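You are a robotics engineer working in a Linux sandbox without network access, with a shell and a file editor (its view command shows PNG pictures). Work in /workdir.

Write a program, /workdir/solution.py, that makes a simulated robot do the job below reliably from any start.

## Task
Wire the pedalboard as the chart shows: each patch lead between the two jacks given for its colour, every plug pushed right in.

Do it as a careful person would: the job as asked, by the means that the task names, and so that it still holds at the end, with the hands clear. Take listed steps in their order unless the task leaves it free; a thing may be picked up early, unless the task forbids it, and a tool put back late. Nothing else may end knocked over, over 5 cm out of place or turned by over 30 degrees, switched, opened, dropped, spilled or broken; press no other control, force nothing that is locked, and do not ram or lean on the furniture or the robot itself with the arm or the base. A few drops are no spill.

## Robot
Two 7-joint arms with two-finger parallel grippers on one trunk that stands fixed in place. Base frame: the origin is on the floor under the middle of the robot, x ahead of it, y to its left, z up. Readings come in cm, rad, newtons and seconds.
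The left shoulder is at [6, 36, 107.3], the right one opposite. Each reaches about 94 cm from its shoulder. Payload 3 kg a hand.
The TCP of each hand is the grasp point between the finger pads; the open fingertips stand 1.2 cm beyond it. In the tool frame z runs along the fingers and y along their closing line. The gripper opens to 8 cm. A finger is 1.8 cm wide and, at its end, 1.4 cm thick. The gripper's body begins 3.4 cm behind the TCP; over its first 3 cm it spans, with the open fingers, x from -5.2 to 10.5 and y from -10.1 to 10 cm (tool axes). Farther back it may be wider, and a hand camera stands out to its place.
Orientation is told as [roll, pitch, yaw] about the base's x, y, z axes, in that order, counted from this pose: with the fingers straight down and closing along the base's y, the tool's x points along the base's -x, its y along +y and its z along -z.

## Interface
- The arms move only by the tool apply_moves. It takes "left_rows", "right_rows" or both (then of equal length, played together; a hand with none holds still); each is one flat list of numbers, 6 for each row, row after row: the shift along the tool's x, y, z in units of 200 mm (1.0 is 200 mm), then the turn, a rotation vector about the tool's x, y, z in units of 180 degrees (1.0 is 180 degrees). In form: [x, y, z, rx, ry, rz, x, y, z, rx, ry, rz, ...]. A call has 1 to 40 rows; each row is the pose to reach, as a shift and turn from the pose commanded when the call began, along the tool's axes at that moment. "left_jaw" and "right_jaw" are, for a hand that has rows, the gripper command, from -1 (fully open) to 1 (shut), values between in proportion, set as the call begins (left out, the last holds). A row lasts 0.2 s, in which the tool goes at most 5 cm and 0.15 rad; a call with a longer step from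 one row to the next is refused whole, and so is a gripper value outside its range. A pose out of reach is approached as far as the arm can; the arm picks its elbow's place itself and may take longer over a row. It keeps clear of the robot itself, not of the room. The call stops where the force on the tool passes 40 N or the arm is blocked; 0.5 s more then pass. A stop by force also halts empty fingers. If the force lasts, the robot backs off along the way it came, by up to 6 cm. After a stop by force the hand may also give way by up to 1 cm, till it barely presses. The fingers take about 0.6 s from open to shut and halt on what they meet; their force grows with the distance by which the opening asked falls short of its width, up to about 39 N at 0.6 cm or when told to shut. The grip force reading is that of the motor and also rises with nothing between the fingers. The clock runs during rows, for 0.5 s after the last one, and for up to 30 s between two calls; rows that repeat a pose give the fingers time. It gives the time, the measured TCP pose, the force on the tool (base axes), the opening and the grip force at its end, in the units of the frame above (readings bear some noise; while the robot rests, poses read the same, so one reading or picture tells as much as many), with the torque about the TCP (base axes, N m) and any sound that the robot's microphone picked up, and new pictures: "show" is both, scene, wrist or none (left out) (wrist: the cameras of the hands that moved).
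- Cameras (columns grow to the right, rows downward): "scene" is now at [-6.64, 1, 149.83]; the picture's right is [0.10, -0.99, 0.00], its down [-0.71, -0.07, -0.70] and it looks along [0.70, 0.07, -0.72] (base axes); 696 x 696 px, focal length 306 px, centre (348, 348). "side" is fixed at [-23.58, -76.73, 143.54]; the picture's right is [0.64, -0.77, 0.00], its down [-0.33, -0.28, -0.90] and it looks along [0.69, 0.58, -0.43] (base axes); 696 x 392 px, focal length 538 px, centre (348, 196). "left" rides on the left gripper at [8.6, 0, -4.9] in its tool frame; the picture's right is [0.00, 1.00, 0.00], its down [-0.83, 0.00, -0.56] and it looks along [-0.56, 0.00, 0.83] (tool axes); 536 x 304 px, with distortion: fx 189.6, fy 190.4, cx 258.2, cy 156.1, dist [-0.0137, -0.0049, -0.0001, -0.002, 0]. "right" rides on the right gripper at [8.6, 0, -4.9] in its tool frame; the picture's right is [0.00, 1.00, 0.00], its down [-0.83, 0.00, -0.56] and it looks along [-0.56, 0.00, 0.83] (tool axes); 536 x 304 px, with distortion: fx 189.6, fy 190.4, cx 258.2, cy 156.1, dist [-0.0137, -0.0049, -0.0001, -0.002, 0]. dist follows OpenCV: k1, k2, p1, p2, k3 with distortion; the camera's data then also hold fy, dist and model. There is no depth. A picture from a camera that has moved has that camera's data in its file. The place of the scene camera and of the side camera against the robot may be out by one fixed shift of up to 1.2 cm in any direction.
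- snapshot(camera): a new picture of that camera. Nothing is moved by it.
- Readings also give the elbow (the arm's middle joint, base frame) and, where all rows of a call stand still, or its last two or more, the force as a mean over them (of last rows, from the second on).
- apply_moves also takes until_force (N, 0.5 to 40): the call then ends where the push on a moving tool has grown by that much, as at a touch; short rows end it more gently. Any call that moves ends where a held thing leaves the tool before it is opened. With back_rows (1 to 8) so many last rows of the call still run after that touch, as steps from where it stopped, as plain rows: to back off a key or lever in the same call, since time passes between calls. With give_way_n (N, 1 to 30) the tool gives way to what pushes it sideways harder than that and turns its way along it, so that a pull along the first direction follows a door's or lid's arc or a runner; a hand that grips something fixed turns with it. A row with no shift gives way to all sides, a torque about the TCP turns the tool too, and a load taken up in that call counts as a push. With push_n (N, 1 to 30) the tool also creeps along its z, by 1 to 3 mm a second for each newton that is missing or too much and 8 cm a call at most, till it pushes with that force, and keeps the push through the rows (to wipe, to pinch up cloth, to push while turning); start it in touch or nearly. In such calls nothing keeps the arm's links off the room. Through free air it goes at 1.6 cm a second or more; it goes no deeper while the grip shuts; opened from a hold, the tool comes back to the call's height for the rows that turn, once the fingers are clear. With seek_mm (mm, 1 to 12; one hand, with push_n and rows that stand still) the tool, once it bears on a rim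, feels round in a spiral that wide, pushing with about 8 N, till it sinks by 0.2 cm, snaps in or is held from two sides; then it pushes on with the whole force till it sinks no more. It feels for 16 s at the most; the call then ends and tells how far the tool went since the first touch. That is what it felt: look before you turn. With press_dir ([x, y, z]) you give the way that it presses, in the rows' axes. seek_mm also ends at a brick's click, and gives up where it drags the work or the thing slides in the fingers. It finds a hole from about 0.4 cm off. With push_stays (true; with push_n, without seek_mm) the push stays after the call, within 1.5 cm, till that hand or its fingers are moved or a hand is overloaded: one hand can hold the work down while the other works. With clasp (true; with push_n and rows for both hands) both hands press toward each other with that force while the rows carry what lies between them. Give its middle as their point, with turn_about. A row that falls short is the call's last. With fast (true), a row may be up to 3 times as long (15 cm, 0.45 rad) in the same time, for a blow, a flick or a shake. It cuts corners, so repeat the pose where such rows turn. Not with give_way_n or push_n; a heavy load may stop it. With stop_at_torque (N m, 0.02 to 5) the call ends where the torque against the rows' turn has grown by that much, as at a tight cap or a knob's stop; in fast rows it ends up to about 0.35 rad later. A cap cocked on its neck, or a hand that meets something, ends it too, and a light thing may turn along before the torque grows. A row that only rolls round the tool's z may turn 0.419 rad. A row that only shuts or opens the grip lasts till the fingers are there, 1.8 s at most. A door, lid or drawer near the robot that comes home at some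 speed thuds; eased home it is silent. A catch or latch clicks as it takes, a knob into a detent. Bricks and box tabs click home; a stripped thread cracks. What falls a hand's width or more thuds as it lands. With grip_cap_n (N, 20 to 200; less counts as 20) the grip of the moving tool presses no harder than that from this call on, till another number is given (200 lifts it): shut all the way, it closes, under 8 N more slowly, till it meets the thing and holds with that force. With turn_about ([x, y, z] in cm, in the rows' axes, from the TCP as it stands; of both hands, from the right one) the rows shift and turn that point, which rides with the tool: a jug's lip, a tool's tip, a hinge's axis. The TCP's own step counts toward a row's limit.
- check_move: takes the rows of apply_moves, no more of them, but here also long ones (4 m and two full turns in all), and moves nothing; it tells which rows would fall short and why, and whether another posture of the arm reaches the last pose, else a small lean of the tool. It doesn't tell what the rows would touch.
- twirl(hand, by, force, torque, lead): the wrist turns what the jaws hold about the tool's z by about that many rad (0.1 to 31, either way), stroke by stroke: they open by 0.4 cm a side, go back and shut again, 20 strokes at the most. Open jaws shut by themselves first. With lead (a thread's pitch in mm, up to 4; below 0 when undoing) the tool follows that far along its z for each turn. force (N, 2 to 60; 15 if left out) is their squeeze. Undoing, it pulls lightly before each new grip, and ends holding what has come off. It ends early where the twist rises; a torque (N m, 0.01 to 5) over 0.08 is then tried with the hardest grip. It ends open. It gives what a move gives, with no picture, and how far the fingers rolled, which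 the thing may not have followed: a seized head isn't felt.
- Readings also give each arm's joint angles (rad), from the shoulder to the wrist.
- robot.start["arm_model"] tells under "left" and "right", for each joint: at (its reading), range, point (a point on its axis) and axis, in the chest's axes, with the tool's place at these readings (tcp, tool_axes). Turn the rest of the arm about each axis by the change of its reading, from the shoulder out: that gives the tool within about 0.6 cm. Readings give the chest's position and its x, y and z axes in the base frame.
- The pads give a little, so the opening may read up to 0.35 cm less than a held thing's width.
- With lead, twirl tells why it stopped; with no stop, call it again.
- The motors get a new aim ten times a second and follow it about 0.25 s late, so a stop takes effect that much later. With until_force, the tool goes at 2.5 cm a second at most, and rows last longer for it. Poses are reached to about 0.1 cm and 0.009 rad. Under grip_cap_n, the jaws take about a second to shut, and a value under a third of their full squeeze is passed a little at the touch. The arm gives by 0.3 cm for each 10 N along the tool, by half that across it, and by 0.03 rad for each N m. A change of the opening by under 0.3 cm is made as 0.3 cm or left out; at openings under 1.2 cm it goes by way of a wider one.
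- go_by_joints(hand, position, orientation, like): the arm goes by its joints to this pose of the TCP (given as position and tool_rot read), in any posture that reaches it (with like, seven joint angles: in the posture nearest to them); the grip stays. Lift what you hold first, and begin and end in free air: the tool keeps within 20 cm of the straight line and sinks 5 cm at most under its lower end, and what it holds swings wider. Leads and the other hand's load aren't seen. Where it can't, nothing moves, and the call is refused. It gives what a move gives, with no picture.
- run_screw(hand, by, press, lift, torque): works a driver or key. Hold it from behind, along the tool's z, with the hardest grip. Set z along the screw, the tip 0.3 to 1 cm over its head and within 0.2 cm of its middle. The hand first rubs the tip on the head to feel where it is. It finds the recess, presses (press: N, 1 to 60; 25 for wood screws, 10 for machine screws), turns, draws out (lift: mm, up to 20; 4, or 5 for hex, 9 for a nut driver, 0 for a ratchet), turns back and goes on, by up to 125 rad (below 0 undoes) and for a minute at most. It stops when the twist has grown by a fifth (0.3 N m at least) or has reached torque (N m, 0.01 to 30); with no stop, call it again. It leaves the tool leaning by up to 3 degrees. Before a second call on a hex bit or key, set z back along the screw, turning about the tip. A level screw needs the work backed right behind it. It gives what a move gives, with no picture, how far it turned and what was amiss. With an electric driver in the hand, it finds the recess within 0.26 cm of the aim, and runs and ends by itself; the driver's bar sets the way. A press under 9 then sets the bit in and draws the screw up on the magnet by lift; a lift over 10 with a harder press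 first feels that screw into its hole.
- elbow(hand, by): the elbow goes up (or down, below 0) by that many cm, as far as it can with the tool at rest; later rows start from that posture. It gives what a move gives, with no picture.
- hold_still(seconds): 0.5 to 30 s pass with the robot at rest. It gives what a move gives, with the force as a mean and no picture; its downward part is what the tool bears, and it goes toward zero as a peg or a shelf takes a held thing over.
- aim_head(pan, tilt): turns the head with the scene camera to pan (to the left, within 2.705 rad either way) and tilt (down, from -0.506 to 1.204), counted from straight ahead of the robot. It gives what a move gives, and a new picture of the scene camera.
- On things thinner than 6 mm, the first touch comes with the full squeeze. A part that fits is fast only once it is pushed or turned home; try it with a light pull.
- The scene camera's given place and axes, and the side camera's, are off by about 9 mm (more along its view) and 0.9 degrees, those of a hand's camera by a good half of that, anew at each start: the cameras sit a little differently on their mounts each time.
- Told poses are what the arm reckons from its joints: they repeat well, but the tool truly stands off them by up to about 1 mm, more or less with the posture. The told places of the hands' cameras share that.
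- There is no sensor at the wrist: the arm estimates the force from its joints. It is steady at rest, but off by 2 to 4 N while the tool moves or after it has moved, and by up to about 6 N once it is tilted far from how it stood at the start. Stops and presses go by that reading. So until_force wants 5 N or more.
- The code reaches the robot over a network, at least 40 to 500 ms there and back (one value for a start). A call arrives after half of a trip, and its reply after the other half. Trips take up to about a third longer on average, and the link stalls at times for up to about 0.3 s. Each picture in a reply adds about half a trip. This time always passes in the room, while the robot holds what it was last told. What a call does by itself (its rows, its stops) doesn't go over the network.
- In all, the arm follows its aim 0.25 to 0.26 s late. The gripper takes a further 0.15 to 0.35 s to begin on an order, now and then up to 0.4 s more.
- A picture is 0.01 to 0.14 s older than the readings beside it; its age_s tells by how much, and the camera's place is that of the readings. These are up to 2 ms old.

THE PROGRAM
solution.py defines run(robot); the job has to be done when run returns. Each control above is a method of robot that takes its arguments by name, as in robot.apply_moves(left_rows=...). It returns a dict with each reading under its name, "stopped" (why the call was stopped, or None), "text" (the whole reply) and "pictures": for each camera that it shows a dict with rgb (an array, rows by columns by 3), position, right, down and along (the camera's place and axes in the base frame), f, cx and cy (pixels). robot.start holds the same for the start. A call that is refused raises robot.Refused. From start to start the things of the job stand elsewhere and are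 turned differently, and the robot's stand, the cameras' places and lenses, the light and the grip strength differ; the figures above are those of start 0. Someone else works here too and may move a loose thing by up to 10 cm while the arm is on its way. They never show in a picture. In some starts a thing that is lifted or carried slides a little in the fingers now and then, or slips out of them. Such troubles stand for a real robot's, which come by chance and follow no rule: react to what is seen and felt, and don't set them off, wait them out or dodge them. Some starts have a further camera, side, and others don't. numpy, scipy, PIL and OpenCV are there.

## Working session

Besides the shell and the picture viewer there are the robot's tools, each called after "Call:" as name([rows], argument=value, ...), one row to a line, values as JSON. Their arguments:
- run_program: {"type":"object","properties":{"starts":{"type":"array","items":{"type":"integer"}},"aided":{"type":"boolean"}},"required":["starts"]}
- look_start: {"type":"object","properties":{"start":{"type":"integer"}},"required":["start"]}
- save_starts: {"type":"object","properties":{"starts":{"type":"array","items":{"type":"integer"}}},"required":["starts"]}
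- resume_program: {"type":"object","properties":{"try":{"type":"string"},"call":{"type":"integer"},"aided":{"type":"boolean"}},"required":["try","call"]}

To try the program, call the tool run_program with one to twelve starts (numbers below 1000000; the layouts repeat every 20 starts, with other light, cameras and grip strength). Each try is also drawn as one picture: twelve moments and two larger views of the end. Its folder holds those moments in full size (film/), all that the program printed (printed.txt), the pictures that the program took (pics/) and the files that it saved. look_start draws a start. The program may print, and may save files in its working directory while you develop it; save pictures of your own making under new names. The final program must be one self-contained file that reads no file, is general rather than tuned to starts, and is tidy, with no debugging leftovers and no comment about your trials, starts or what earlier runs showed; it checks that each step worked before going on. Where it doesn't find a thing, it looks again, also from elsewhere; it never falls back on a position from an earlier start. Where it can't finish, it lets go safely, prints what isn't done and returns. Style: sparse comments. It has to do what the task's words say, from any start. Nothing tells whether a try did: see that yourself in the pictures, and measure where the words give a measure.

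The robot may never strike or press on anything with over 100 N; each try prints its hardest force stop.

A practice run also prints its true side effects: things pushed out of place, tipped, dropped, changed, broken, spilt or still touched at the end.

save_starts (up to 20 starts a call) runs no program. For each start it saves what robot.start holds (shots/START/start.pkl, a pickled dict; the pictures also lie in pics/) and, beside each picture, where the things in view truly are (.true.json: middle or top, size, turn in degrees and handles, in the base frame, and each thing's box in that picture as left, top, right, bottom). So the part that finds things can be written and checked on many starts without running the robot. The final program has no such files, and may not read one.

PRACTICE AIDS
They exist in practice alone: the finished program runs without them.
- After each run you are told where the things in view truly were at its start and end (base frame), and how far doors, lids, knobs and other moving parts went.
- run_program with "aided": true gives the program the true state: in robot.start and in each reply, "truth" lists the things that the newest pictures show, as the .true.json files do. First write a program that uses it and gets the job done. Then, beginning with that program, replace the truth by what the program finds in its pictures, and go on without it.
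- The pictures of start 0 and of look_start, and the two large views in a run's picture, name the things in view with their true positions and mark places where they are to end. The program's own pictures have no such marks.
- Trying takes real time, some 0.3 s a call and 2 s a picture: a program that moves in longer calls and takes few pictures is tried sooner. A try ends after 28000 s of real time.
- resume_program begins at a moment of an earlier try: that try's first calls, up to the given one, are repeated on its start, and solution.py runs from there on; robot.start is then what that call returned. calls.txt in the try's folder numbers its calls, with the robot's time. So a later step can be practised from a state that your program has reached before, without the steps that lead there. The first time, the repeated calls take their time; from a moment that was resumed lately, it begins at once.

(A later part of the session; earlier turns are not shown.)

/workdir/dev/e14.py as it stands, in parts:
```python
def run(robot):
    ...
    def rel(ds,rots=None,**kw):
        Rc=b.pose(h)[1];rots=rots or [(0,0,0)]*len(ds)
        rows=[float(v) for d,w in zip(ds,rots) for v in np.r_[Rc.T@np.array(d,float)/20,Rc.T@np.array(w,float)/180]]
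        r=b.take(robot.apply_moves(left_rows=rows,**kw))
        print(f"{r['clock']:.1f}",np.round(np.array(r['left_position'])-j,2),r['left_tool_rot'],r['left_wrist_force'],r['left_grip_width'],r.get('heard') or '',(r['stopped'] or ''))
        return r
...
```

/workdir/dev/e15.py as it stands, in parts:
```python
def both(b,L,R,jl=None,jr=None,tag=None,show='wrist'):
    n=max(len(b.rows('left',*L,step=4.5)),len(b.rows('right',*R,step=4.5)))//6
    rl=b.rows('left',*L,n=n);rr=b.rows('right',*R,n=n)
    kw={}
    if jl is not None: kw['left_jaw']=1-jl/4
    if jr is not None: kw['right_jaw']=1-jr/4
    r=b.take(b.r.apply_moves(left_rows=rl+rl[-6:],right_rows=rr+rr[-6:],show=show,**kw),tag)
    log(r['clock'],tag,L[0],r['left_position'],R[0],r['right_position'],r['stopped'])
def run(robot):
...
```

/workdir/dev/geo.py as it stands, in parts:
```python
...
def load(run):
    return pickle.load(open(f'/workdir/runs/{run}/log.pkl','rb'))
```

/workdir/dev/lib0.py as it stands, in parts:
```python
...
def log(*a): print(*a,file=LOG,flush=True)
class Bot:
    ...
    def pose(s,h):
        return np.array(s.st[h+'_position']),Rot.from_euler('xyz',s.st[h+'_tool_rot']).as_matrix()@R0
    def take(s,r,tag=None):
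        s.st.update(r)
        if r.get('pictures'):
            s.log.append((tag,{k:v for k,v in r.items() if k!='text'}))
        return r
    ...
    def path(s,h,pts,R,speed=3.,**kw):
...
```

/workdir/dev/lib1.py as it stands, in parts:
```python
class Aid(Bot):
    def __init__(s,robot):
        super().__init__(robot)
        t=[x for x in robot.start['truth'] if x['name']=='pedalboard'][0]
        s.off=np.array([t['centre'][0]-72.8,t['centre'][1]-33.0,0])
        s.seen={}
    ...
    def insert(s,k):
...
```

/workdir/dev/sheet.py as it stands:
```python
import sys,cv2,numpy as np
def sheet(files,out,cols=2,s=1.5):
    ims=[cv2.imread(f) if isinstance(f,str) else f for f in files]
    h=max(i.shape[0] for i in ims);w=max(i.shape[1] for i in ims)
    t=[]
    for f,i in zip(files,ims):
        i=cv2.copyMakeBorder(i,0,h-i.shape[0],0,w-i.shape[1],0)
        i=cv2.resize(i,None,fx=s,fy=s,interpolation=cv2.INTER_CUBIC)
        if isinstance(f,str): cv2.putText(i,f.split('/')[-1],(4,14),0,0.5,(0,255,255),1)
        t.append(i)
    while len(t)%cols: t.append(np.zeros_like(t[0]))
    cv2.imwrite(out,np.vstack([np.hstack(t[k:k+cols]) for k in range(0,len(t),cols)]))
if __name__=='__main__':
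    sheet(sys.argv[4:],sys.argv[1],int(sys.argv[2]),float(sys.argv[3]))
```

```bash
cd /workdir; python3 - <<'E'
s=open('dev/lib1.py').read()
s=s.replace("""        t=[x for x in robot.start['truth'] if x['name']=='pedalboard'][0]
        s.off=np.array([t['centre'][0]-72.8,t['centre'][1]-33.0,0])""","""        t=np.mean([x['centre'] for x in robot.start['truth'] if x['name']=='red jack plug'],0)
        s.off=np.array([t[0]-73.7,t[1]+12.5,0])""")
open('dev/lib1.py','w').write(s)
E
cat dev/lib0.py dev/lib1.py dev/e15.py > solution.py; cat runs/020_start7/log.txt | cut -c1-250
```

```text
2.8 park [ 42.  52. 108.] [41.92, 52.0, 107.95] [ 42. -52. 108.] [42.05, -51.94, 107.93] None
{'stopped': None, 'text': 'left hand would fall short: row 1 (row 1: the arm is stretched; short by 15.4 cm and 0.0 rad; no clear posture reaches the last pose from here)', 'left hand would fall short': 'row 1 (row 1: the arm is stretched; short by 1
6.6 v1 [ 45.  23. 100.] [45.12, 23.03, 100.08] [ 55. -32. 100.] [54.92, -31.9, 100.05] None
8.6 v2 [53. 35. 88.] [52.96, 34.98, 87.96] [ 61. -30.  90.] [61.01, -30.04, 89.94] None
10.3 v3 [53. 23. 88.] [53.0, 23.02, 87.99] [ 67.3 -31.4  81. ] [67.34, -31.48, 81.02] None
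12.0 v4 [53. 11. 88.] [53.06, 11.01, 88.06] [ 67.3 -38.6  81. ] [67.22, -38.55, 81.07] None
13.7 v5 [45. 16. 83.] [44.94, 16.03, 83.01] [ 61. -38.  90.] [61.04, -37.98, 89.95] None
15.8 v6 left [61. 23. 97.] -> [60.96, 23.02, 97.1] [-0.001, 0.08, 0.0] F [0.8, -1.1, 0.1] w 8.0 0.1 None {}
17.7 v7 left [ 55.  40. 100.] -> [54.99, 39.97, 99.97] [-0.002, 0.0, 0.0] F [-0.1, -1.0, 1.5] w 8.0 0.1 None {}
21.0 r1 right [45.  4. 97.] -> [44.9, 3.98, 96.87] [-0.004, 0.002, 0.0] F [0.6, -1.0, 0.9] w 8.0 0.1 None {}
22.6 r2 right [51.  3. 88.] -> [51.04, 2.98, 88.07] [-0.002, -0.262, 0.003] F [0.6, 1.2, 0.5] w 8.0 0.2 None {}
24.3 r3 right [ 45. -10.  84.] -> [44.99, -9.99, 83.95] [0.005, -0.262, 0.349] F [1.3, -0.6, 0.9] w 8.0 0.0 None {}
26.2 r4 right [ 61. -15.  92.] -> [60.93, -15.04, 92.0] [0.0, -0.002, -0.004] F [1.0, -1.5, 0.5] w 2.1 0.0 None {}
27.9 r5 right [ 67.3 -20.8  81. ] -> [67.31, -20.74, 81.01] [-0.003, -0.258, 0.007] F [0.3, -0.6, 2.2] w 2.1 0.0 None {}
29.2 r6 right [ 67.3 -13.6  81.5] -> [67.33, -13.6, 81.49] [-0.002, -0.267, 0.002] F [0.4, 0.7, 0.6] w 2.1 0.0 None {}
30.4 None right [ 63. -16.  90.] -> [62.98, -15.99, 89.96] [0.003, -0.262, -0.007] F [1.8, -0.8, 0.5] w 2.1 0.1 None {}
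```

Call:
run_program(starts=[2,5,9,12,16,18], aided=true)

```text
start 2: the program ran to its end; ended at 30 s after 17 calls; force stops 0; side effects: none; picture: runs/021_start2/film.png
truly, at the start (base frame, cm): red patch lead middle [66.7, -17.5, 76.2]; red jack plug middle [78.7, -15.8, 76.6], turned -90.0 degrees; red jack plug middle [78.7, -19.2, 76.6], turned -90.0 degrees; yellow patch lead middle [66.7, -3.1, 76.2]; yellow jack plug middle [78.7, -1.4, 76.6], turned -90.0 degrees; yellow jack plug middle [78.7, -4.8, 76.6], turned -90.0 degrees; blue patch lead middle [66.7, -31.9, 76.2]; blue jack plug middle [78.7, -30.2, 76.6], turned -90.0 degrees; blue jack plug middle [78.7, -33.6, 76.6], turned -90.0 degrees; green patch lead middle [66.7, -10.3, 76.2]; green jack plug middle [78.7, -8.6, 76.6], turned -90.0 degrees; green jack plug middle [78.7, -12.0, 76.6], turned -90.0 degrees; white patch lead middle [66.7, -24.7, 76.2]; white jack plug middle [78.7, -23.0, 76.6], turned -90.0 degrees; white jack plug middle [78.7, -26.4, 76.6], turned -90.0 degrees; wiring board middle [71.5, 28.0, 75.4], turned -90.0 degrees
truly, at the end (base frame, cm): red patch lead middle [66.7, -17.5, 76.2]; red jack plug middle [78.7, -15.8, 76.6], turned -90.0 degrees; red jack plug middle [78.7, -19.2, 76.6], turned -90.0 degrees; yellow patch lead middle [66.7, -3.1, 76.2]; yellow jack plug middle [78.7, -1.4, 76.6], turned -90.0 degrees; yellow jack plug middle [78.7, -4.8, 76.6], turned -90.0 degrees; blue patch lead middle [66.7, -31.9, 76.2]; blue jack plug middle [78.7, -30.2, 76.6], turned -90.0 degrees; blue jack plug middle [78.7, -33.6, 76.6], turned -90.0 degrees; green patch lead middle [66.7, -10.3, 76.2]; green jack plug middle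 [78.7, -8.6, 76.6], turned -90.0 degrees; green jack plug middle [78.7, -12.0, 76.6], turned -90.0 degrees; white patch lead middle [66.7, -24.7, 76.2]; white jack plug middle [78.7, -23.0, 76.6], turned -90.0 degrees; white jack plug middle [78.7, -26.4, 76.6], turned -90.0 degrees; lead board middle [70.3, -17.5, 75.4], turned -90.0 degrees

start 5: the program ran to its end; ended at 34 s after 17 calls; force stops 0; side effects: none; picture: runs/021_start5/film.png
truly, at the start (base frame, cm): red patch lead middle [61.7, -27.5, 76.2]; red jack plug middle [73.7, -25.8, 76.6], turned -90.0 degrees; red jack plug middle [73.7, -29.2, 76.6], turned -90.0 degrees; yellow patch lead middle [61.7, -13.1, 76.2]; yellow jack plug middle [73.7, -11.4, 76.6], turned -90.0 degrees; yellow jack plug middle [73.7, -14.8, 76.6], turned -90.0 degrees; blue patch lead middle [61.7, -41.9, 76.2]; blue jack plug middle [73.7, -40.2, 76.6], turned -90.0 degrees; blue jack plug middle [73.7, -43.6, 76.6], turned -90.0 degrees; green patch lead middle [61.7, -20.3, 76.2]; green jack plug middle [73.7, -18.6, 76.6], turned -90.0 degrees; green jack plug middle [73.7, -22.0, 76.6], turned -90.0 degrees; white patch lead middle [61.7, -34.7, 76.2]; white jack plug middle [73.7, -33.0, 76.6], turned -90.0 degrees; white jack plug middle [73.7, -36.4, 76.6], turned -90.0 degrees; lead board middle [65.3, -27.5, 75.4], turned -90.0 degrees
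truly, at the end (base frame, cm): red patch lead middle [61.7, -27.5, 76.2]; red jack plug middle [73.7, -25.8, 76.6], turned -90.0 degrees; red jack plug middle [73.7, -29.2, 76.6], turned -90.0 degrees; yellow patch lead middle [61.7, -13.1, 76.2]; yellow jack plug middle [73.7, -11.4, 76.6], turned -90.0 degrees; yellow jack plug middle [73.7, -14.8, 76.6], turned -90.0 degrees; blue patch lead middle [61.7, -41.9, 76.2]; blue jack plug middle [73.7, -40.2, 76.6], turned -90.0 degrees; blue jack plug middle [73.7, -43.6, 76.6], turned -90.0 degrees; green patch lead middle [61.7, -20.3, 76.2]; green jack plug middle [73.7, -18.6, 76.6], turned -90.0 degrees; green jack plug middle [73.7, -22.0, 76.6], turned -90.0 degrees; white patch lead middle [61.7, -34.7, 76.2]; white jack plug middle [73.7, -33.0, 76.6], turned -90.0 degrees; white jack plug middle [73.7, -36.4, 76.6], turned -90.0 degrees; lead board middle [65.3, -27.5, 75.4], turned -90.0 degrees

start 9: the program ran to its end; ended at 34 s after 17 calls; force stops 0; side effects: none; picture: runs/021_start9/film.png
truly, at the start (base frame, cm): red patch lead middle [71.7, -7.5, 76.2]; red jack plug middle [83.7, -5.8, 76.6], turned -90.0 degrees; red jack plug middle [83.7, -9.3, 76.6], turned -90.0 degrees; yellow patch lead middle [71.7, 6.8, 76.2]; yellow jack plug middle [83.8, 8.6, 76.6], turned -90.0 degrees; yellow jack plug middle [83.8, 5.1, 76.6], turned -90.0 degrees; blue patch lead middle [71.7, -22.0, 76.2]; blue jack plug middle [83.7, -20.2, 76.6], turned -90.0 degrees; blue jack plug middle [83.7, -23.7, 76.6], turned -90.0 degrees; green patch lead middle [71.7, -0.3, 76.2]; green jack plug middle [83.7, 1.4, 76.6], turned -90.0 degrees; green jack plug middle [83.7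, -2.1, 76.6], turned -90.0 degrees; white patch lead middle [71.7, -14.7, 76.2]; white jack plug middle [83.7, -13.0, 76.6], turned -90.0 degrees; white jack plug middle [83.7, -16.5, 76.6], turned -90.0 degrees; lead board middle [75.3, -7.5, 75.4], turned -90.0 degrees
truly, at the end (base frame, cm): red patch lead middle [71.7, -7.5, 76.2]; red jack plug middle [83.7, -5.8, 76.6], turned -90.0 degrees; red jack plug middle [83.7, -9.3, 76.6], turned -90.0 degrees; yellow patch lead middle [71.7, 6.8, 76.2]; yellow jack plug middle [83.8, 8.6, 76.6], turned -90.0 degrees; yellow jack plug middle [83.8, 5.1, 76.6], turned -90.0 degrees; blue patch lead middle [71.7, -22.0, 76.2]; blue jack plug middle [83.7, -20.2, 76.6], turned -90.0 degrees; blue jack plug middle [83.7, -23.7, 76.6], turned -90.0 degrees; green patch lead middle [71.7, -0.3, 76.2]; green jack plug middle [83.7, 1.4, 76.6], turned -90.0 degrees; green jack plug middle [83.7, -2.1, 76.6], turned -90.0 degrees; white patch lead middle [71.7, -14.7, 76.2]; white jack plug middle [83.7, -13.0, 76.6], turned -90.0 degrees; white jack plug middle [83.7, -16.5, 76.6], turned -90.0 degrees; lead board middle [75.3, -7.5, 75.4], turned -90.0 degrees

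start 12: the program ran to its end; ended at 34 s after 17 calls; force stops 0; side effects: none; picture: runs/021_start12/film.png
truly, at the start (base frame, cm): red patch lead middle [61.7, -22.5, 76.2]; red jack plug middle [73.7, -20.8, 76.6], turned -90.0 degrees; red jack plug middle [73.7, -24.3, 76.6], turned -90.0 degrees; yellow patch lead middle [61.7, -8.1, 76.2]; yellow jack plug middle [73.7, -6.4, 76.6], turned -90.0 degrees; yellow jack plug middle [73.7, -9.9, 76.6], turned -90.0 degrees; blue patch lead middle [61.7, -37.0, 76.2]; blue jack plug middle [73.7, -35.2, 76.6], turned -90.0 degrees; blue jack plug middle [73.7, -38.7, 76.6], turned -90.0 degrees; green patch lead middle [61.7, -15.3, 76.2]; green jack plug middle [73.7, -13.6, 76.6], turned -90.0 degrees; green jack plug middle [73.7, -17.1, 76.6], turned -90.0 degrees; white patch lead middle [61.7, -29.7, 76.2]; white jack plug middle [73.7, -28.0, 76.6], turned -90.0 degrees; white jack plug middle [73.7, -31.5, 76.6], turned -90.0 degrees; lead board middle [65.3, -22.5, 75.4], turned -90.0 degrees
truly, at the end (base frame, cm): red patch lead middle [61.7, -22.5, 76.2]; red jack plug middle [73.7, -20.8, 76.6], turned -90.0 degrees; red jack plug middle [73.7, -24.3, 76.6], turned -90.0 degrees; yellow patch lead middle [61.7, -8.1, 76.2]; yellow jack plug middle [73.7, -6.4, 76.6], turned -90.0 degrees; yellow jack plug middle [73.7, -9.9, 76.6], turned -90.0 degrees; blue patch lead middle [61.7, -37.0, 76.2]; blue jack plug middle [73.7, -35.2, 76.6], turned -90.0 degrees; blue jack plug middle [73.7, -38.7, 76.6], turned -90.0 degrees; green patch lead middle [61.7, -15.3, 76.2]; green jack plug middle [73.7, -13.6, 76.6], turned -90.0 degrees; green jack plug middle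 [73.7, -17.1, 76.6], turned -90.0 degrees; white patch lead middle [61.7, -29.7, 76.2]; white jack plug middle [73.7, -28.0, 76.6], turned -90.0 degrees; white jack plug middle [73.7, -31.5, 76.6], turned -90.0 degrees; lead board middle [65.3, -22.5, 75.4], turned -90.0 degrees

start 16: the program ran to its end; ended at 31 s after 17 calls; force stops 0; side effects: none; picture: runs/021_start16/film.png
truly, at the start (base frame, cm): red patch lead middle [71.7, -22.5, 76.2]; red jack plug middle [83.7, -20.8, 76.6], turned -90.0 degrees; red jack plug middle [83.7, -24.2, 76.6], turned -90.0 degrees; yellow patch lead middle [71.7, -8.1, 76.2]; yellow jack plug middle [83.7, -6.4, 76.6], turned -90.0 degrees; yellow jack plug middle [83.7, -9.8, 76.6], turned -90.0 degrees; blue patch lead middle [71.7, -36.9, 76.2]; blue jack plug middle [83.7, -35.2, 76.6], turned -90.0 degrees; blue jack plug middle [83.7, -38.6, 76.6], turned -90.0 degrees; green patch lead middle [71.7, -15.3, 76.2]; green jack plug middle [83.7, -13.6, 76.6], turned -90.0 degrees; green jack plug middle [83.7, -17.0, 76.6], turned -90.0 degrees; white patch lead middle [71.7, -29.7, 76.2]; white jack plug middle [83.7, -28.0, 76.6], turned -90.0 degrees; white jack plug middle [83.7, -31.4, 76.6], turned -90.0 degrees; red electric guitar middle [31.0, 77.1, 164.1], turned 0.0 degrees
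truly, at the end (base frame, cm): red patch lead middle [71.7, -22.5, 76.2]; red jack plug middle [83.7, -20.8, 76.6], turned -90.0 degrees; red jack plug middle [83.7, -24.2, 76.6], turned -90.0 degrees; yellow patch lead middle [71.7, -8.1, 76.2]; yellow jack plug middle [83.7, -6.4, 76.6], turned -90.0 degrees; yellow jack plug middle [83.7, -9.8, 76.6], turned -90.0 degrees; blue patch lead middle [71.7, -36.9, 76.2]; blue jack plug middle [83.7, -35.2, 76.6], turned -90.0 degrees; blue jack plug middle [83.7, -38.6, 76.6], turned -90.0 degrees; green patch lead middle [71.7, -15.3, 76.2]; green jack plug middle [83.7, -13.6, 76.6], turned -90.0 degrees; green jack plug middle [83.7, -17.0, 76.6], turned -90.0 degrees; white patch lead middle [71.7, -29.7, 76.2]; white jack plug middle [83.7, -28.0, 76.6], turned -90.0 degrees; white jack plug middle [83.7, -31.4, 76.6], turned -90.0 degrees; lead board middle [75.3, -22.5, 75.4], turned -90.0 degrees

start 18: the program ran to its end; ended at 31 s after 17 calls; force stops 0; side effects: none; picture: runs/021_start18/film.png
truly, at the start (base frame, cm): red patch lead middle [51.7, -17.5, 76.2]; red jack plug middle [63.7, -15.8, 76.6], turned -90.0 degrees; red jack plug middle [63.7, -19.2, 76.6], turned -90.0 degrees; yellow patch lead middle [51.7, -3.1, 76.2]; yellow jack plug middle [63.7, -1.4, 76.6], turned -90.0 degrees; yellow jack plug middle [63.7, -4.8, 76.6], turned -90.0 degrees; blue patch lead middle [51.7, -31.9, 76.2]; blue jack plug middle [63.7, -30.2, 76.6], turned -90.0 degrees; blue jack plug middle [63.7, -33.6, 76.6], turned -90.0 degrees; green patch lead middle [51.7, -10.3, 76.2]; green jack plug middle [63.7, -8.6, 76.6], turned -90.0 degrees; green jack plug middle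 [63.7, -12.0, 76.6], turned -90.0 degrees; white patch lead middle [51.7, -24.7, 76.2]; white jack plug middle [63.7, -23.0, 76.6], turned -90.0 degrees; white jack plug middle [63.7, -26.4, 76.6], turned -90.0 degrees; wiring chart middle [77.9, -17.5, 89.3], turned -90.0 degrees
truly, at the end (base frame, cm): red patch lead middle [51.7, -17.5, 76.2]; red jack plug middle [63.7, -15.8, 76.6], turned -90.0 degrees; red jack plug middle [63.7, -19.2, 76.6], turned -90.0 degrees; yellow patch lead middle [51.7, -3.1, 76.2]; yellow jack plug middle [63.7, -1.4, 76.6], turned -90.0 degrees; yellow jack plug middle [63.7, -4.8, 76.6], turned -90.0 degrees; blue patch lead middle [51.7, -31.9, 76.2]; blue jack plug middle [63.7, -30.2, 76.6], turned -90.0 degrees; blue jack plug middle [63.7, -33.6, 76.6], turned -90.0 degrees; green patch lead middle [51.7, -10.3, 76.2]; green jack plug middle [63.7, -8.6, 76.6], turned -90.0 degrees; green jack plug middle [63.7, -12.0, 76.6], turned -90.0 degrees; white patch lead middle [51.7, -24.7, 76.2]; white jack plug middle [63.7, -23.0, 76.6], turned -90.0 degrees; white jack plug middle [63.7, -26.4, 76.6], turned -90.0 degrees; lead board middle [55.3, -17.5, 75.4], turned -90.0 degrees
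```

```bash
cd /workdir; python3 - <<'E'
import sys,pickle,cv2,numpy as np
sys.path.insert(0,'dev')
from sheet import sheet
from geo import *
L=load('020_start14');ims=[]
for t,r in L[3:]:
    for h in ('left','right'):
        if h in r['pictures']:
            im=r['pictures'][h]['rgb'][...,::-1].copy();cv2.putText(im,t+h[0],(5,20),0,0.7,(0,255,255),2);ims.append(im)
sheet(ims,'v/a.png',3,1)
E
```

```text
(no output)
```

View /workdir/v/a.png

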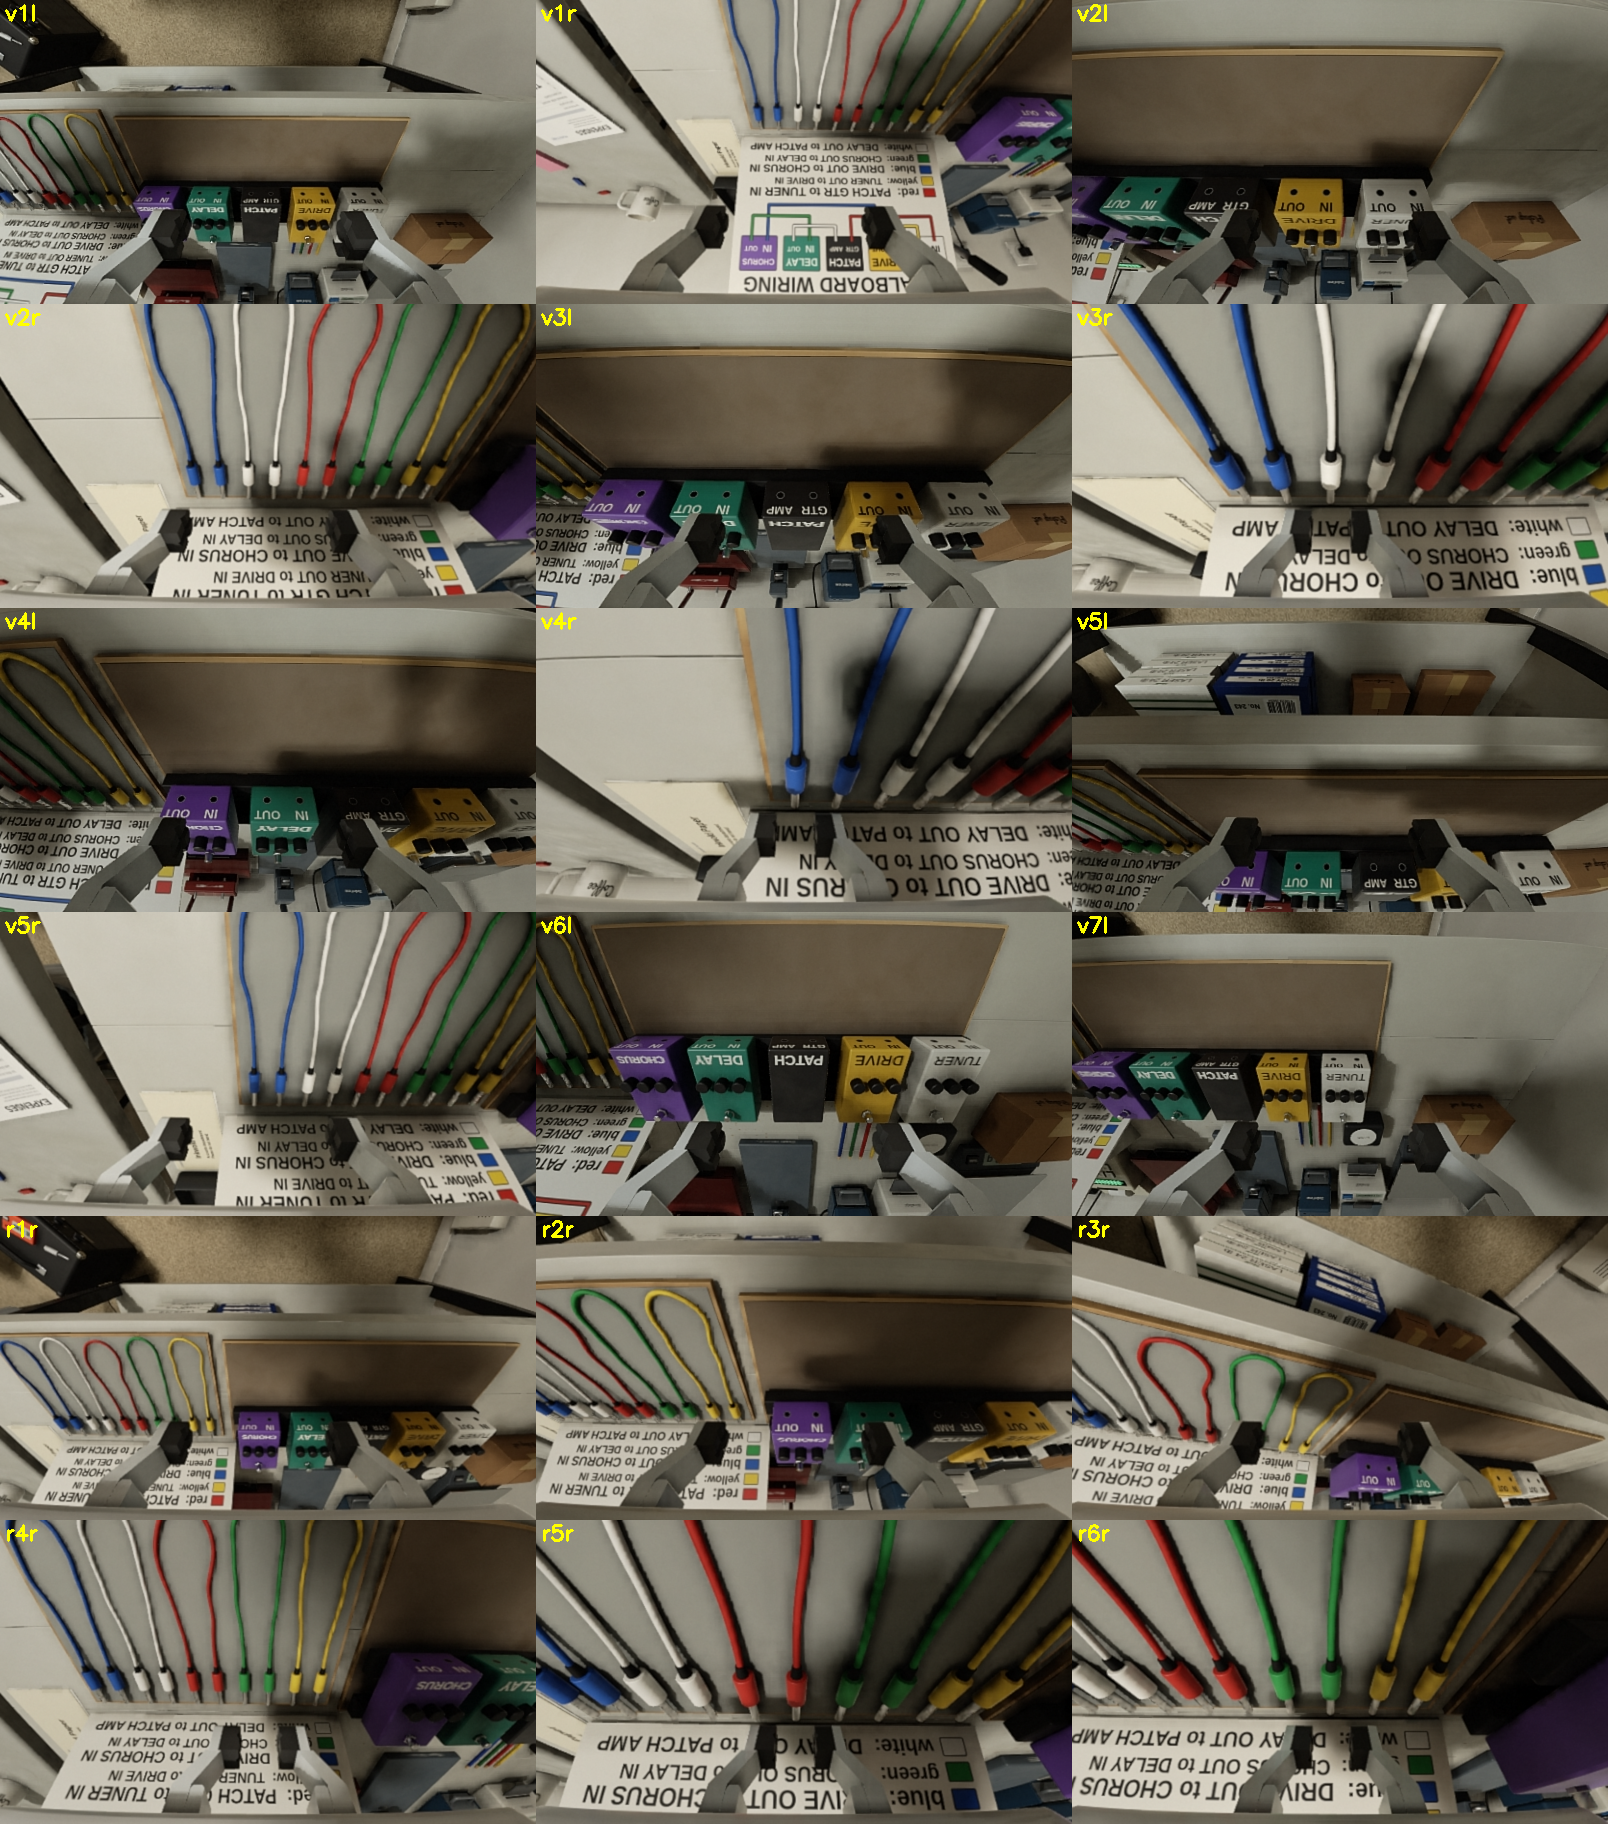

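```bash
cd /workdir; cat > dev/data.py <<'E'
import sys,pickle,cv2,numpy as np,glob
sys.path.insert(0,'/workdir/dev')
from sheet import sheet
RUNS=['021_start2','021_start5','020_start7','021_start9','021_start12','020_start14','021_start16','021_start18']
def load(run): return pickle.load(open(f'/workdir/runs/{run}/log.pkl','rb'))
def views(run,h): return [(t,r) for t,r in load(run) if h in r['pictures']]
def offs(run):
    t=np.mean([x['centre'] for x in load(run)[0][1]['truth'] if x['name']=='red jack plug'],0)
    return np.array([t[0]-73.7,t[1]+12.5,0])
E
python3 - <<'E'
import sys;sys.path.insert(0,'/workdir/dev')
from data import *
ims=[]
for run in RUNS[:4]:
  for h in ('left','right'):
    S=np.array([r['pictures'][h]['rgb'] for t,r in views(run,h) if r[h+'_grip_width']>7.9])
    ims+=[S.max(0)[185:275,130:390,::-1].copy(),np.median(S,0).astype(np.uint8)[185:275,130:390,::-1].copy()]
sheet(ims,'v/a.png',2,3)
E
```

```text
(no output)
```

View /workdir/v/a.png

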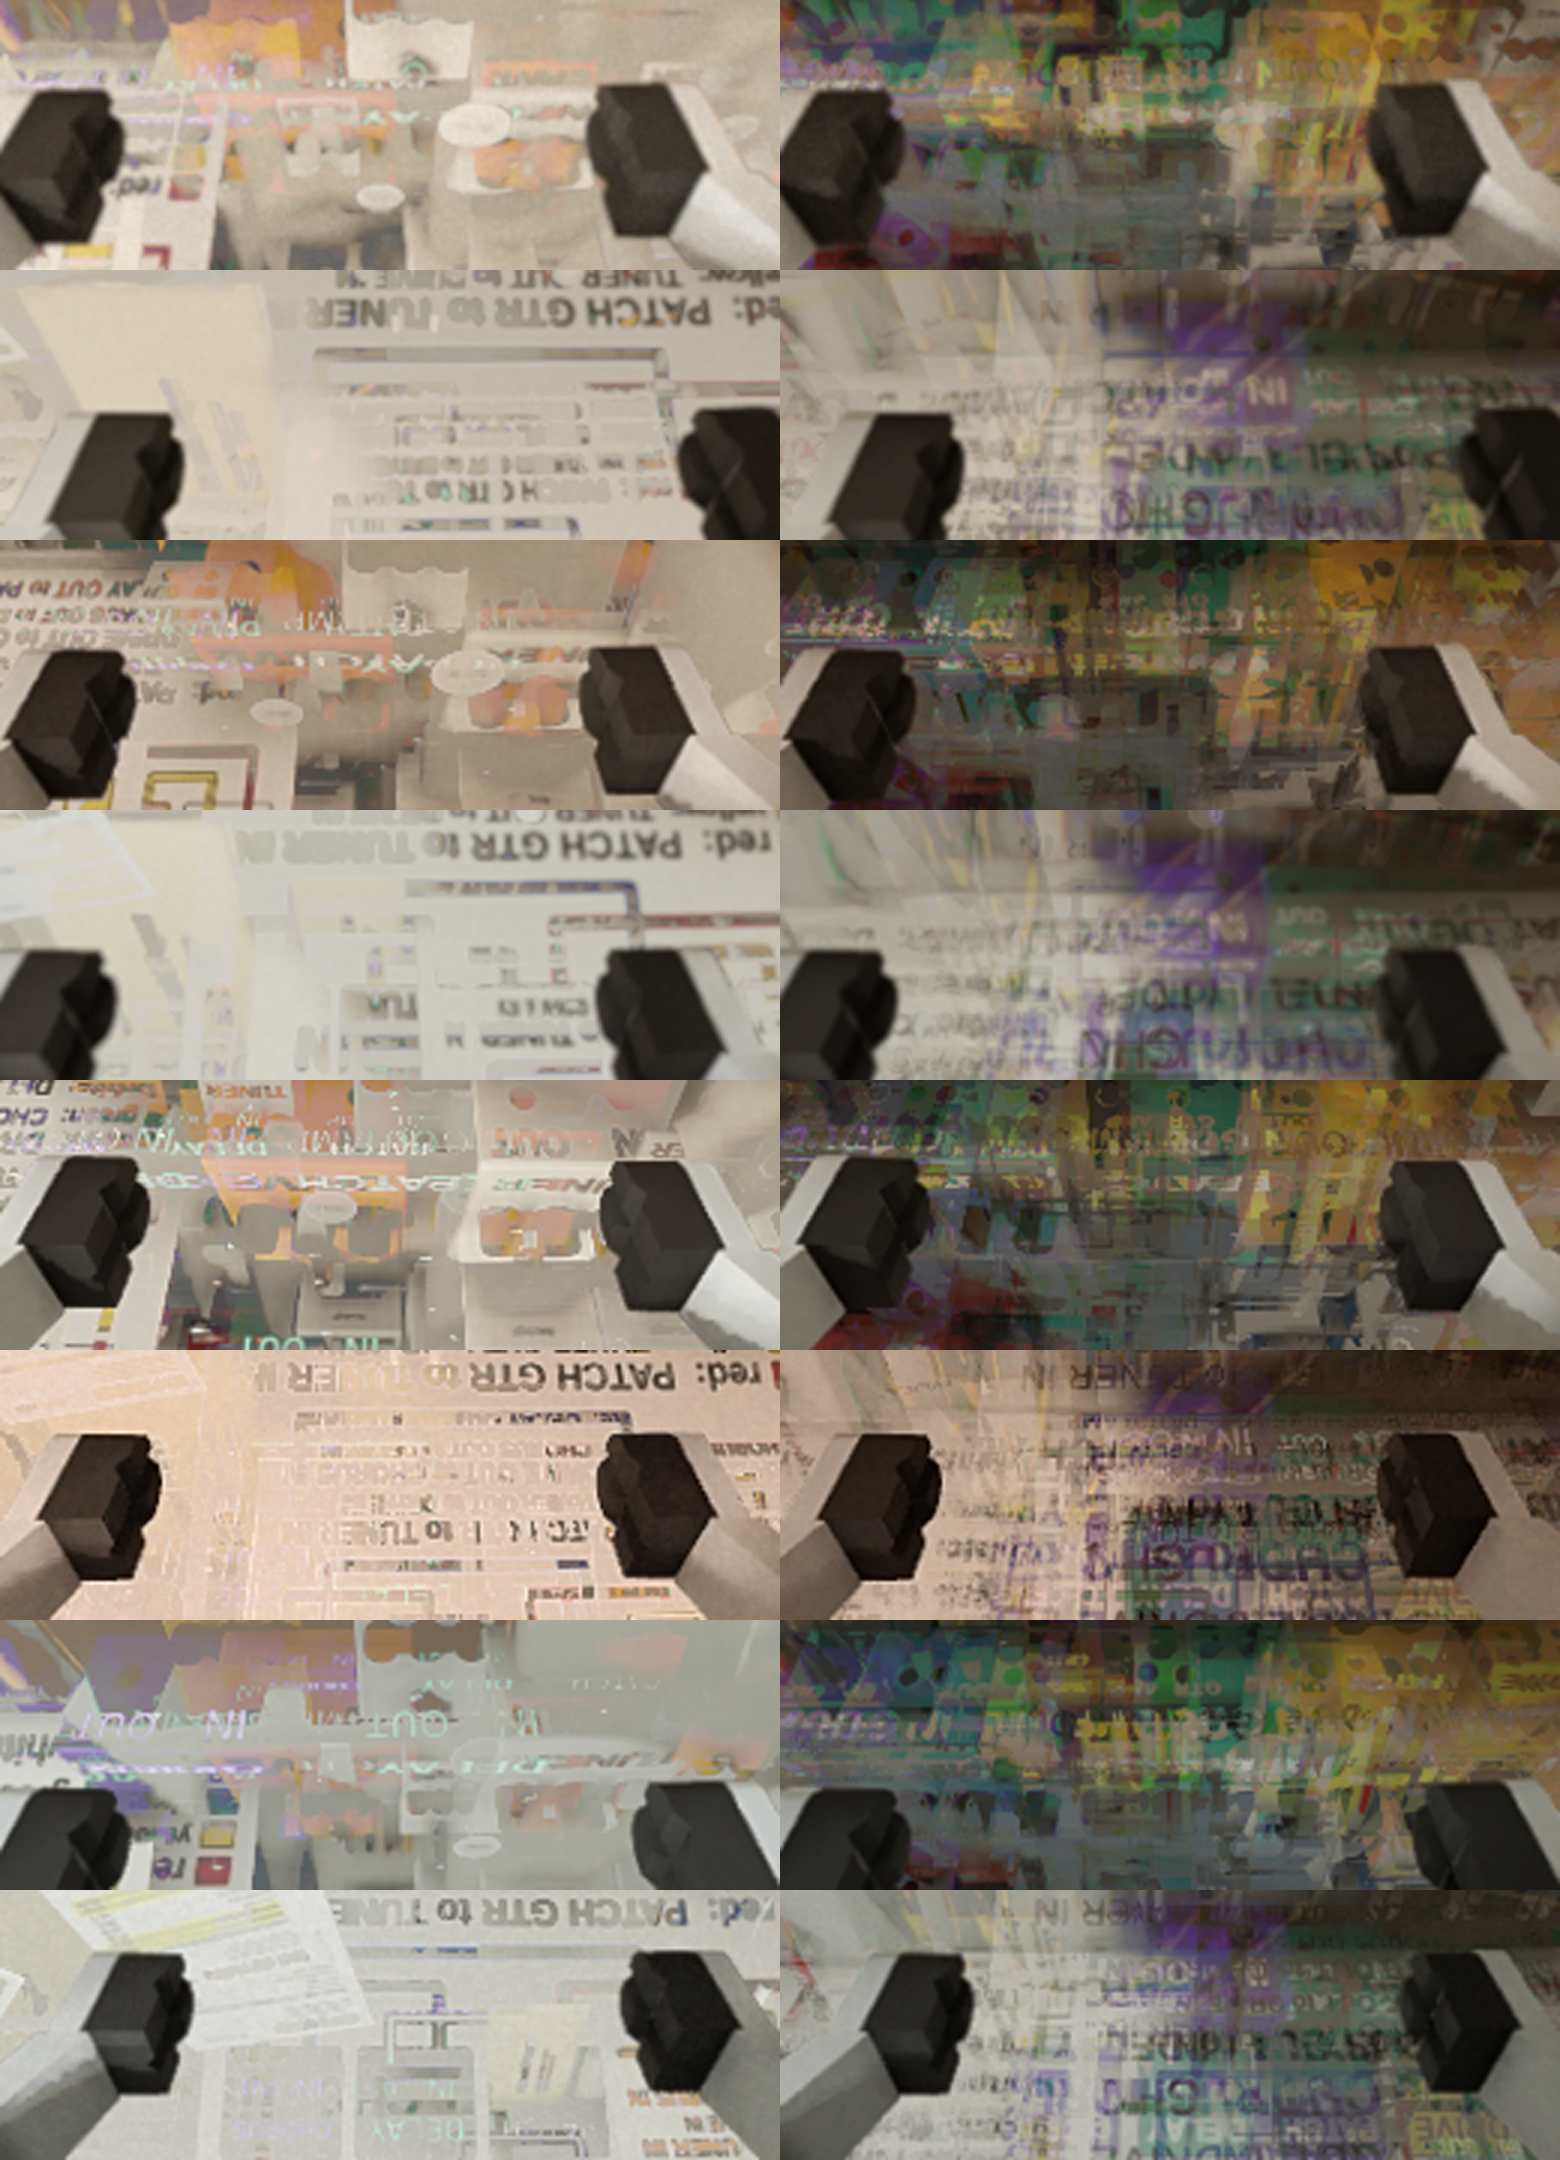

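```bash
cd /workdir; mkdir -p src; cat > src/a_base.py <<'E'
"""Wire a pedalboard with patch leads as its chart shows. Lengths are in cm, angles in degrees."""
import cv2
import numpy as np
from scipy.optimize import least_squares
from scipy.spatial.transform import Rotation

UP = np.array([0.0, 0.0, 1.0])
FINGERS_DOWN = np.diag([-1.0, 1.0, -1.0])
PAD = np.array([0.0, 4.38, 0.25])  # middle of an open finger's pad, tool axes

# The pedalboard's frame lies midway along the row of jacks, with x into the pedals.
PEDALS = ("white", "yellow", "black", "teal", "purple")
PEDAL_Y = 9.5 * np.arange(2, -3, -1)
JACKS = np.array([[0.0, y + side, 0.0] for y in PEDAL_Y for side in (1.8, -1.8)])
JACK_HEIGHT = 4.4


def turn(axis, degrees):
    return Rotation.from_euler(axis, degrees, degrees=True).as_matrix()


def attitude(tilt, yaw=0.0, roll=0.0):
    return turn("z", yaw) @ turn("x", roll) @ turn("y", -tilt) @ FINGERS_DOWN


def place(pose, points):
    """Points of a frame that stands at pose (x, y, z, yaw), in base axes."""
    return np.asarray(points, float) @ turn("z", pose[3]).T + pose[:3]


def local(pose, points):
    return (np.asarray(points, float) - pose[:3]) @ turn("z", pose[3])


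def grid(*axes):
    return np.stack(np.meshgrid(*axes, indexing="ij"), -1).reshape(-1, len(axes))


def span(half, step):
    return np.arange(-round(half / step), round(half / step) + 1) * step


def wrap(degrees):
    return (degrees + 180) % 360 - 180


class View:
    """A picture with its camera, corrected by the mount error (shift, rotation vector)."""

    def __init__(self, picture, mount=np.zeros(6), gain=np.ones(3)):
        self.picture = picture
        self.gain = gain
        axes = np.array([picture[k] for k in ("right", "down", "along")], float).T
        self.eye = np.array(picture["position"], float) + axes @ mount[:3]
        self.axes = axes @ Rotation.from_rotvec(mount[3:]).as_matrix()
        self.focal = np.array([picture["f"], picture.get("fy", picture["f"])])
        self.centre = np.array([picture["cx"], picture["cy"]])
        self.dist = np.array(picture.get("dist", np.zeros(5)), float)

    @property
    def rgb(self):
        return (self.picture["rgb"] * self.gain).astype(np.float32)

    def distort(self, n):
        k1, k2, p1, p2, k3 = self.dist
        x, y = n[..., 0], n[..., 1]
        r = np.minimum(x * x + y * y, 3.5)
        g = 1 + r * (k1 + r * (k2 + r * k3))
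        return np.stack([x * g + 2 * p1 * x * y + p2 * (r + 2 * x * x),
                         y * g + 2 * p2 * x * y + p1 * (r + 2 * y * y)], -1)

    def project(self, points):
        q = (np.asarray(points, float) - self.eye) @ self.axes
        n = np.clip(q[..., :2] / np.maximum(q[..., 2:], 1e-3), -4, 4)
        return self.distort(n) * self.focal + self.centre

    def ray(self, pixels):
        seen = (np.asarray(pixels, float) - self.centre) / self.focal
        n = seen
        for _ in range(12):
            n = n + seen - self.distort(n)
        d = np.concatenate([n, np.ones_like(n[..., :1])], -1) @ self.axes.T
        return d / np.linalg.norm(d, axis=-1, keepdims=True)

    def on_level(self, pixels, z):
        d = self.ray(pixels)
        return self.eye + d * (z - self.eye[2]) / d[..., 2:]

    def shows(self, points, margin=3):
        uv = self.project(points)
        size = np.array(self.picture["rgb"].shape[1::-1])
        return np.all((uv > margin) & (uv < size - 1 - margin), -1)

    def sample(self, image, points):
        """The image's values at a rows x columns array of points; zero outside the picture."""
        uv = self.project(points).astype(np.float32)
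        return cv2.remap(image, uv[..., 0], uv[..., 1], cv2.INTER_LINEAR)


def find_pads(pictures, expected):
    """Pixels of the two finger pads: the dark blobs that stay put while the scenery changes."""
    bright = cv2.GaussianBlur(np.max([p["rgb"].max(2) for p in pictures], 0).astype(np.float32), (0, 0), 0.7)
    found = []
    for u, v in np.round(expected).astype(int):
        left, top = u - 65, v - 60
        part = bright[top:top + 120, left:left + 130]
        pad = cv2.blur(part, (13, 21)).min()
        dark = (part < pad + 0.3 * (np.median(part) - pad)).astype(np.uint8)
        dark = cv2.morphologyEx(dark, cv2.MORPH_OPEN, np.ones((7, 7), np.uint8))
        _, _, stats, middles = cv2.connectedComponentsWithStats(dark)
        if len(stats) < 2:
            return None
        k = 1 + stats[1:, cv2.CC_STAT_AREA].argmax()
        if not 950 < stats[k, cv2.CC_STAT_AREA] < 2300:
            return None
        found.append(middles[k] + (left, top))
    return np.array(found)
E
cat > dev/c1.py <<'E'
import sys;sys.path.insert(0,'/workdir/dev');sys.path.insert(0,'/workdir/src')
from data import *
from a_base import *
np.set_printoptions(precision=2,suppress=True,linewidth=200)
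def tool(r,h): return np.array(r[h+'_position']),Rotation.from_euler('xyz',r[h+'_tool_rot']).as_matrix()@FINGERS_DOWN
def hole(v,P,half=0.9):
    s=0.03;a=span(half+0.51,s)
    pts=P+np.stack(np.broadcast_arrays(0,a[None,:],a[:,None]),-1)
    im=v.sample(v.rgb.sum(2),pts)
    b=span(0.51,s);r=np.hypot(b[None],b[:,None])
    t=np.clip((r-0.30)/0.08,0,1).astype(np.float32)
    m=cv2.matchTemplate(im,t,cv2.TM_CCOEFF_NORMED,mask=(r<0.48).astype(np.float32));m[~np.isfinite(m)]=0
    j,i=np.unravel_index(m.argmax(),m.shape)
    return pts[j+17,i+17],m.max()
out={}
for run in RUNS:
  for h in ('left','right'):
    V=views(run,h);op=[r for t,r in V if r[h+'_grip_width']>7.9]
    r0=op[0];p,R=tool(r0,h);pads=p+np.array([PAD*[1,-1,1],PAD])@R.T
    pic0=r0['pictures'][h]
    uv=find_pads([r['pictures'][h] for r in op],View(pic0).project(pads))
    f=least_squares(lambda m:np.r_[(View(pic0,m).project(pads)-uv).ravel()/0.3,m[:3]/0.4,m[3:]/0.006],np.zeros(6))
    m=f.x;o=offs(run);pose=np.r_[np.array([67,33,80.3])+o,0]
    if run.endswith('18'): continue
    obs=[]
    for t,r in V:
        if t not in ('v1','v2','v3','v4','v5','r1','r2','r3') or (h=='right' and t[0]=='v'): continue
        v=View(r['pictures'][h],m)
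        for k,P in enumerate(place(pose,JACKS)):
            if not v.shows(P,10): continue
            Q,sc=hole(v,P)
            if sc>0.8: obs.append((r['pictures'][h],P,v.project(Q)))
    def res(m): return np.concatenate([View(pic,m).project(P)-u for pic,P,u in obs])
    g=least_squares(res,m,loss='soft_l1',f_scale=0.4)
    v=View(pic0,g.x);rays=v.ray(uv)@R;eye=(v.eye-p)@R
    # points on the rays at |y|=PAD y
    pts=np.array([eye+d*(y-eye[1])/d[1] for d,y in zip(rays,(-PAD[1],PAD[1]))])
    out[run,h]=(eye,rays)
    print(run,h,len(obs),'rms %.2f'%np.sqrt(np.mean(g.fun**2)),m[:3],g.x[:3],np.degrees(g.x[3:]),pts.mean(0),np.diff(pts,axis=0)[0])
pickle.dump(out,open('/workdir/v/c1.pkl','wb'))
E
python3 dev/c1.py
```

```text
021_start2 left 34 rms 0.17 [0.52 0.49 0.66] [0.53 0.43 0.32] [0.35 0.24 0.53] [0.27 0.   0.05] [-0.01  8.76 -0.01]
021_start2 right 19 rms 0.15 [-0.83 -0.08  1.29] [-0.74 -0.25  1.08] [-0.15 -0.2   0.33] [0.23 0.   0.15] [ 0.17  8.76 -0.09]
021_start5 left 39 rms 0.26 [ 0.45 -0.01  0.22] [ 0.39  0.1  -0.11] [0.45 0.53 0.14] [ 0.13  0.   -0.01] [ 0.03  8.76 -0.02]
021_start5 right 19 rms 0.14 [ 0.52 -0.14  0.95] [ 0.54 -0.08  0.74] [-0.03  0.23  0.13] [ 0.07 -0.    0.03] [ 0.1   8.76 -0.1 ]
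020_start7 left 42 rms 0.19 [0.25 0.55 0.45] [0.15 0.44 0.22] [-0.68  0.15 -0.53] [0.17 0.   0.04] [-0.14  8.76  0.1 ]
020_start7 right 20 rms 0.33 [0.08 0.3  0.  ] [ 0.12  0.11 -0.23] [-0.44  0.27 -0.  ] [0.25 0.   0.11] [ 0.33  8.76 -0.21]
021_start9 left 43 rms 0.31 [ 0.11 -0.38  1.43] [ 0.05 -0.41  1.19] [-0.06  0.08  0.6 ] [0.15 0.   0.04] [-0.38  8.76  0.17]
021_start9 right 21 rms 0.12 [-0.44  0.68 -0.11] [-0.4   0.57 -0.51] [-0.22  0.08  0.14] [ 0.3   0.   -0.03] [ 0.22  8.76 -0.15]
021_start12 left 33 rms 0.19 [ 0.06  0.1  -0.24] [ 0.12 -0.07 -0.49] [-0.29 -0.39 -0.07] [0.25 0.   0.1 ] [-0.08  8.76  0.03]
021_start12 right 21 rms 0.13 [0.38 0.13 0.52] [0.48 0.01 0.34] [-0.51 -0.26 -0.29] [0.17 0.   0.07] [ 0.25  8.76 -0.14]
020_start14 left 40 rms 0.19 [-0.22  0.52  0.17] [-0.18  0.4  -0.09] [-0.28 -0.55 -0.36] [0.22 0.   0.07] [-0.12  8.76  0.08]
020_start14 right 21 rms 0.18 [ 0.01  0.51 -1.02] [-0.02  0.49 -1.31] [-0.39  0.06 -0.29] [ 0.14  0.   -0.02] [ 0.01  8.76 -0.01]
021_start16 left 42 rms 0.18 [ 0.04 -0.38  0.57] [ 0.12 -0.49  0.31] [0.37 0.15 0.44] [0.27 0.   0.13] [ 0.23  8.76 -0.12]
021_start16 right 21 rms 0.19 [0.25 0.68 0.78] [0.29 0.63 0.54] [-0.14  0.36  0.22] [0.17 0.   0.06] [ 0.26  8.76 -0.18]
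```

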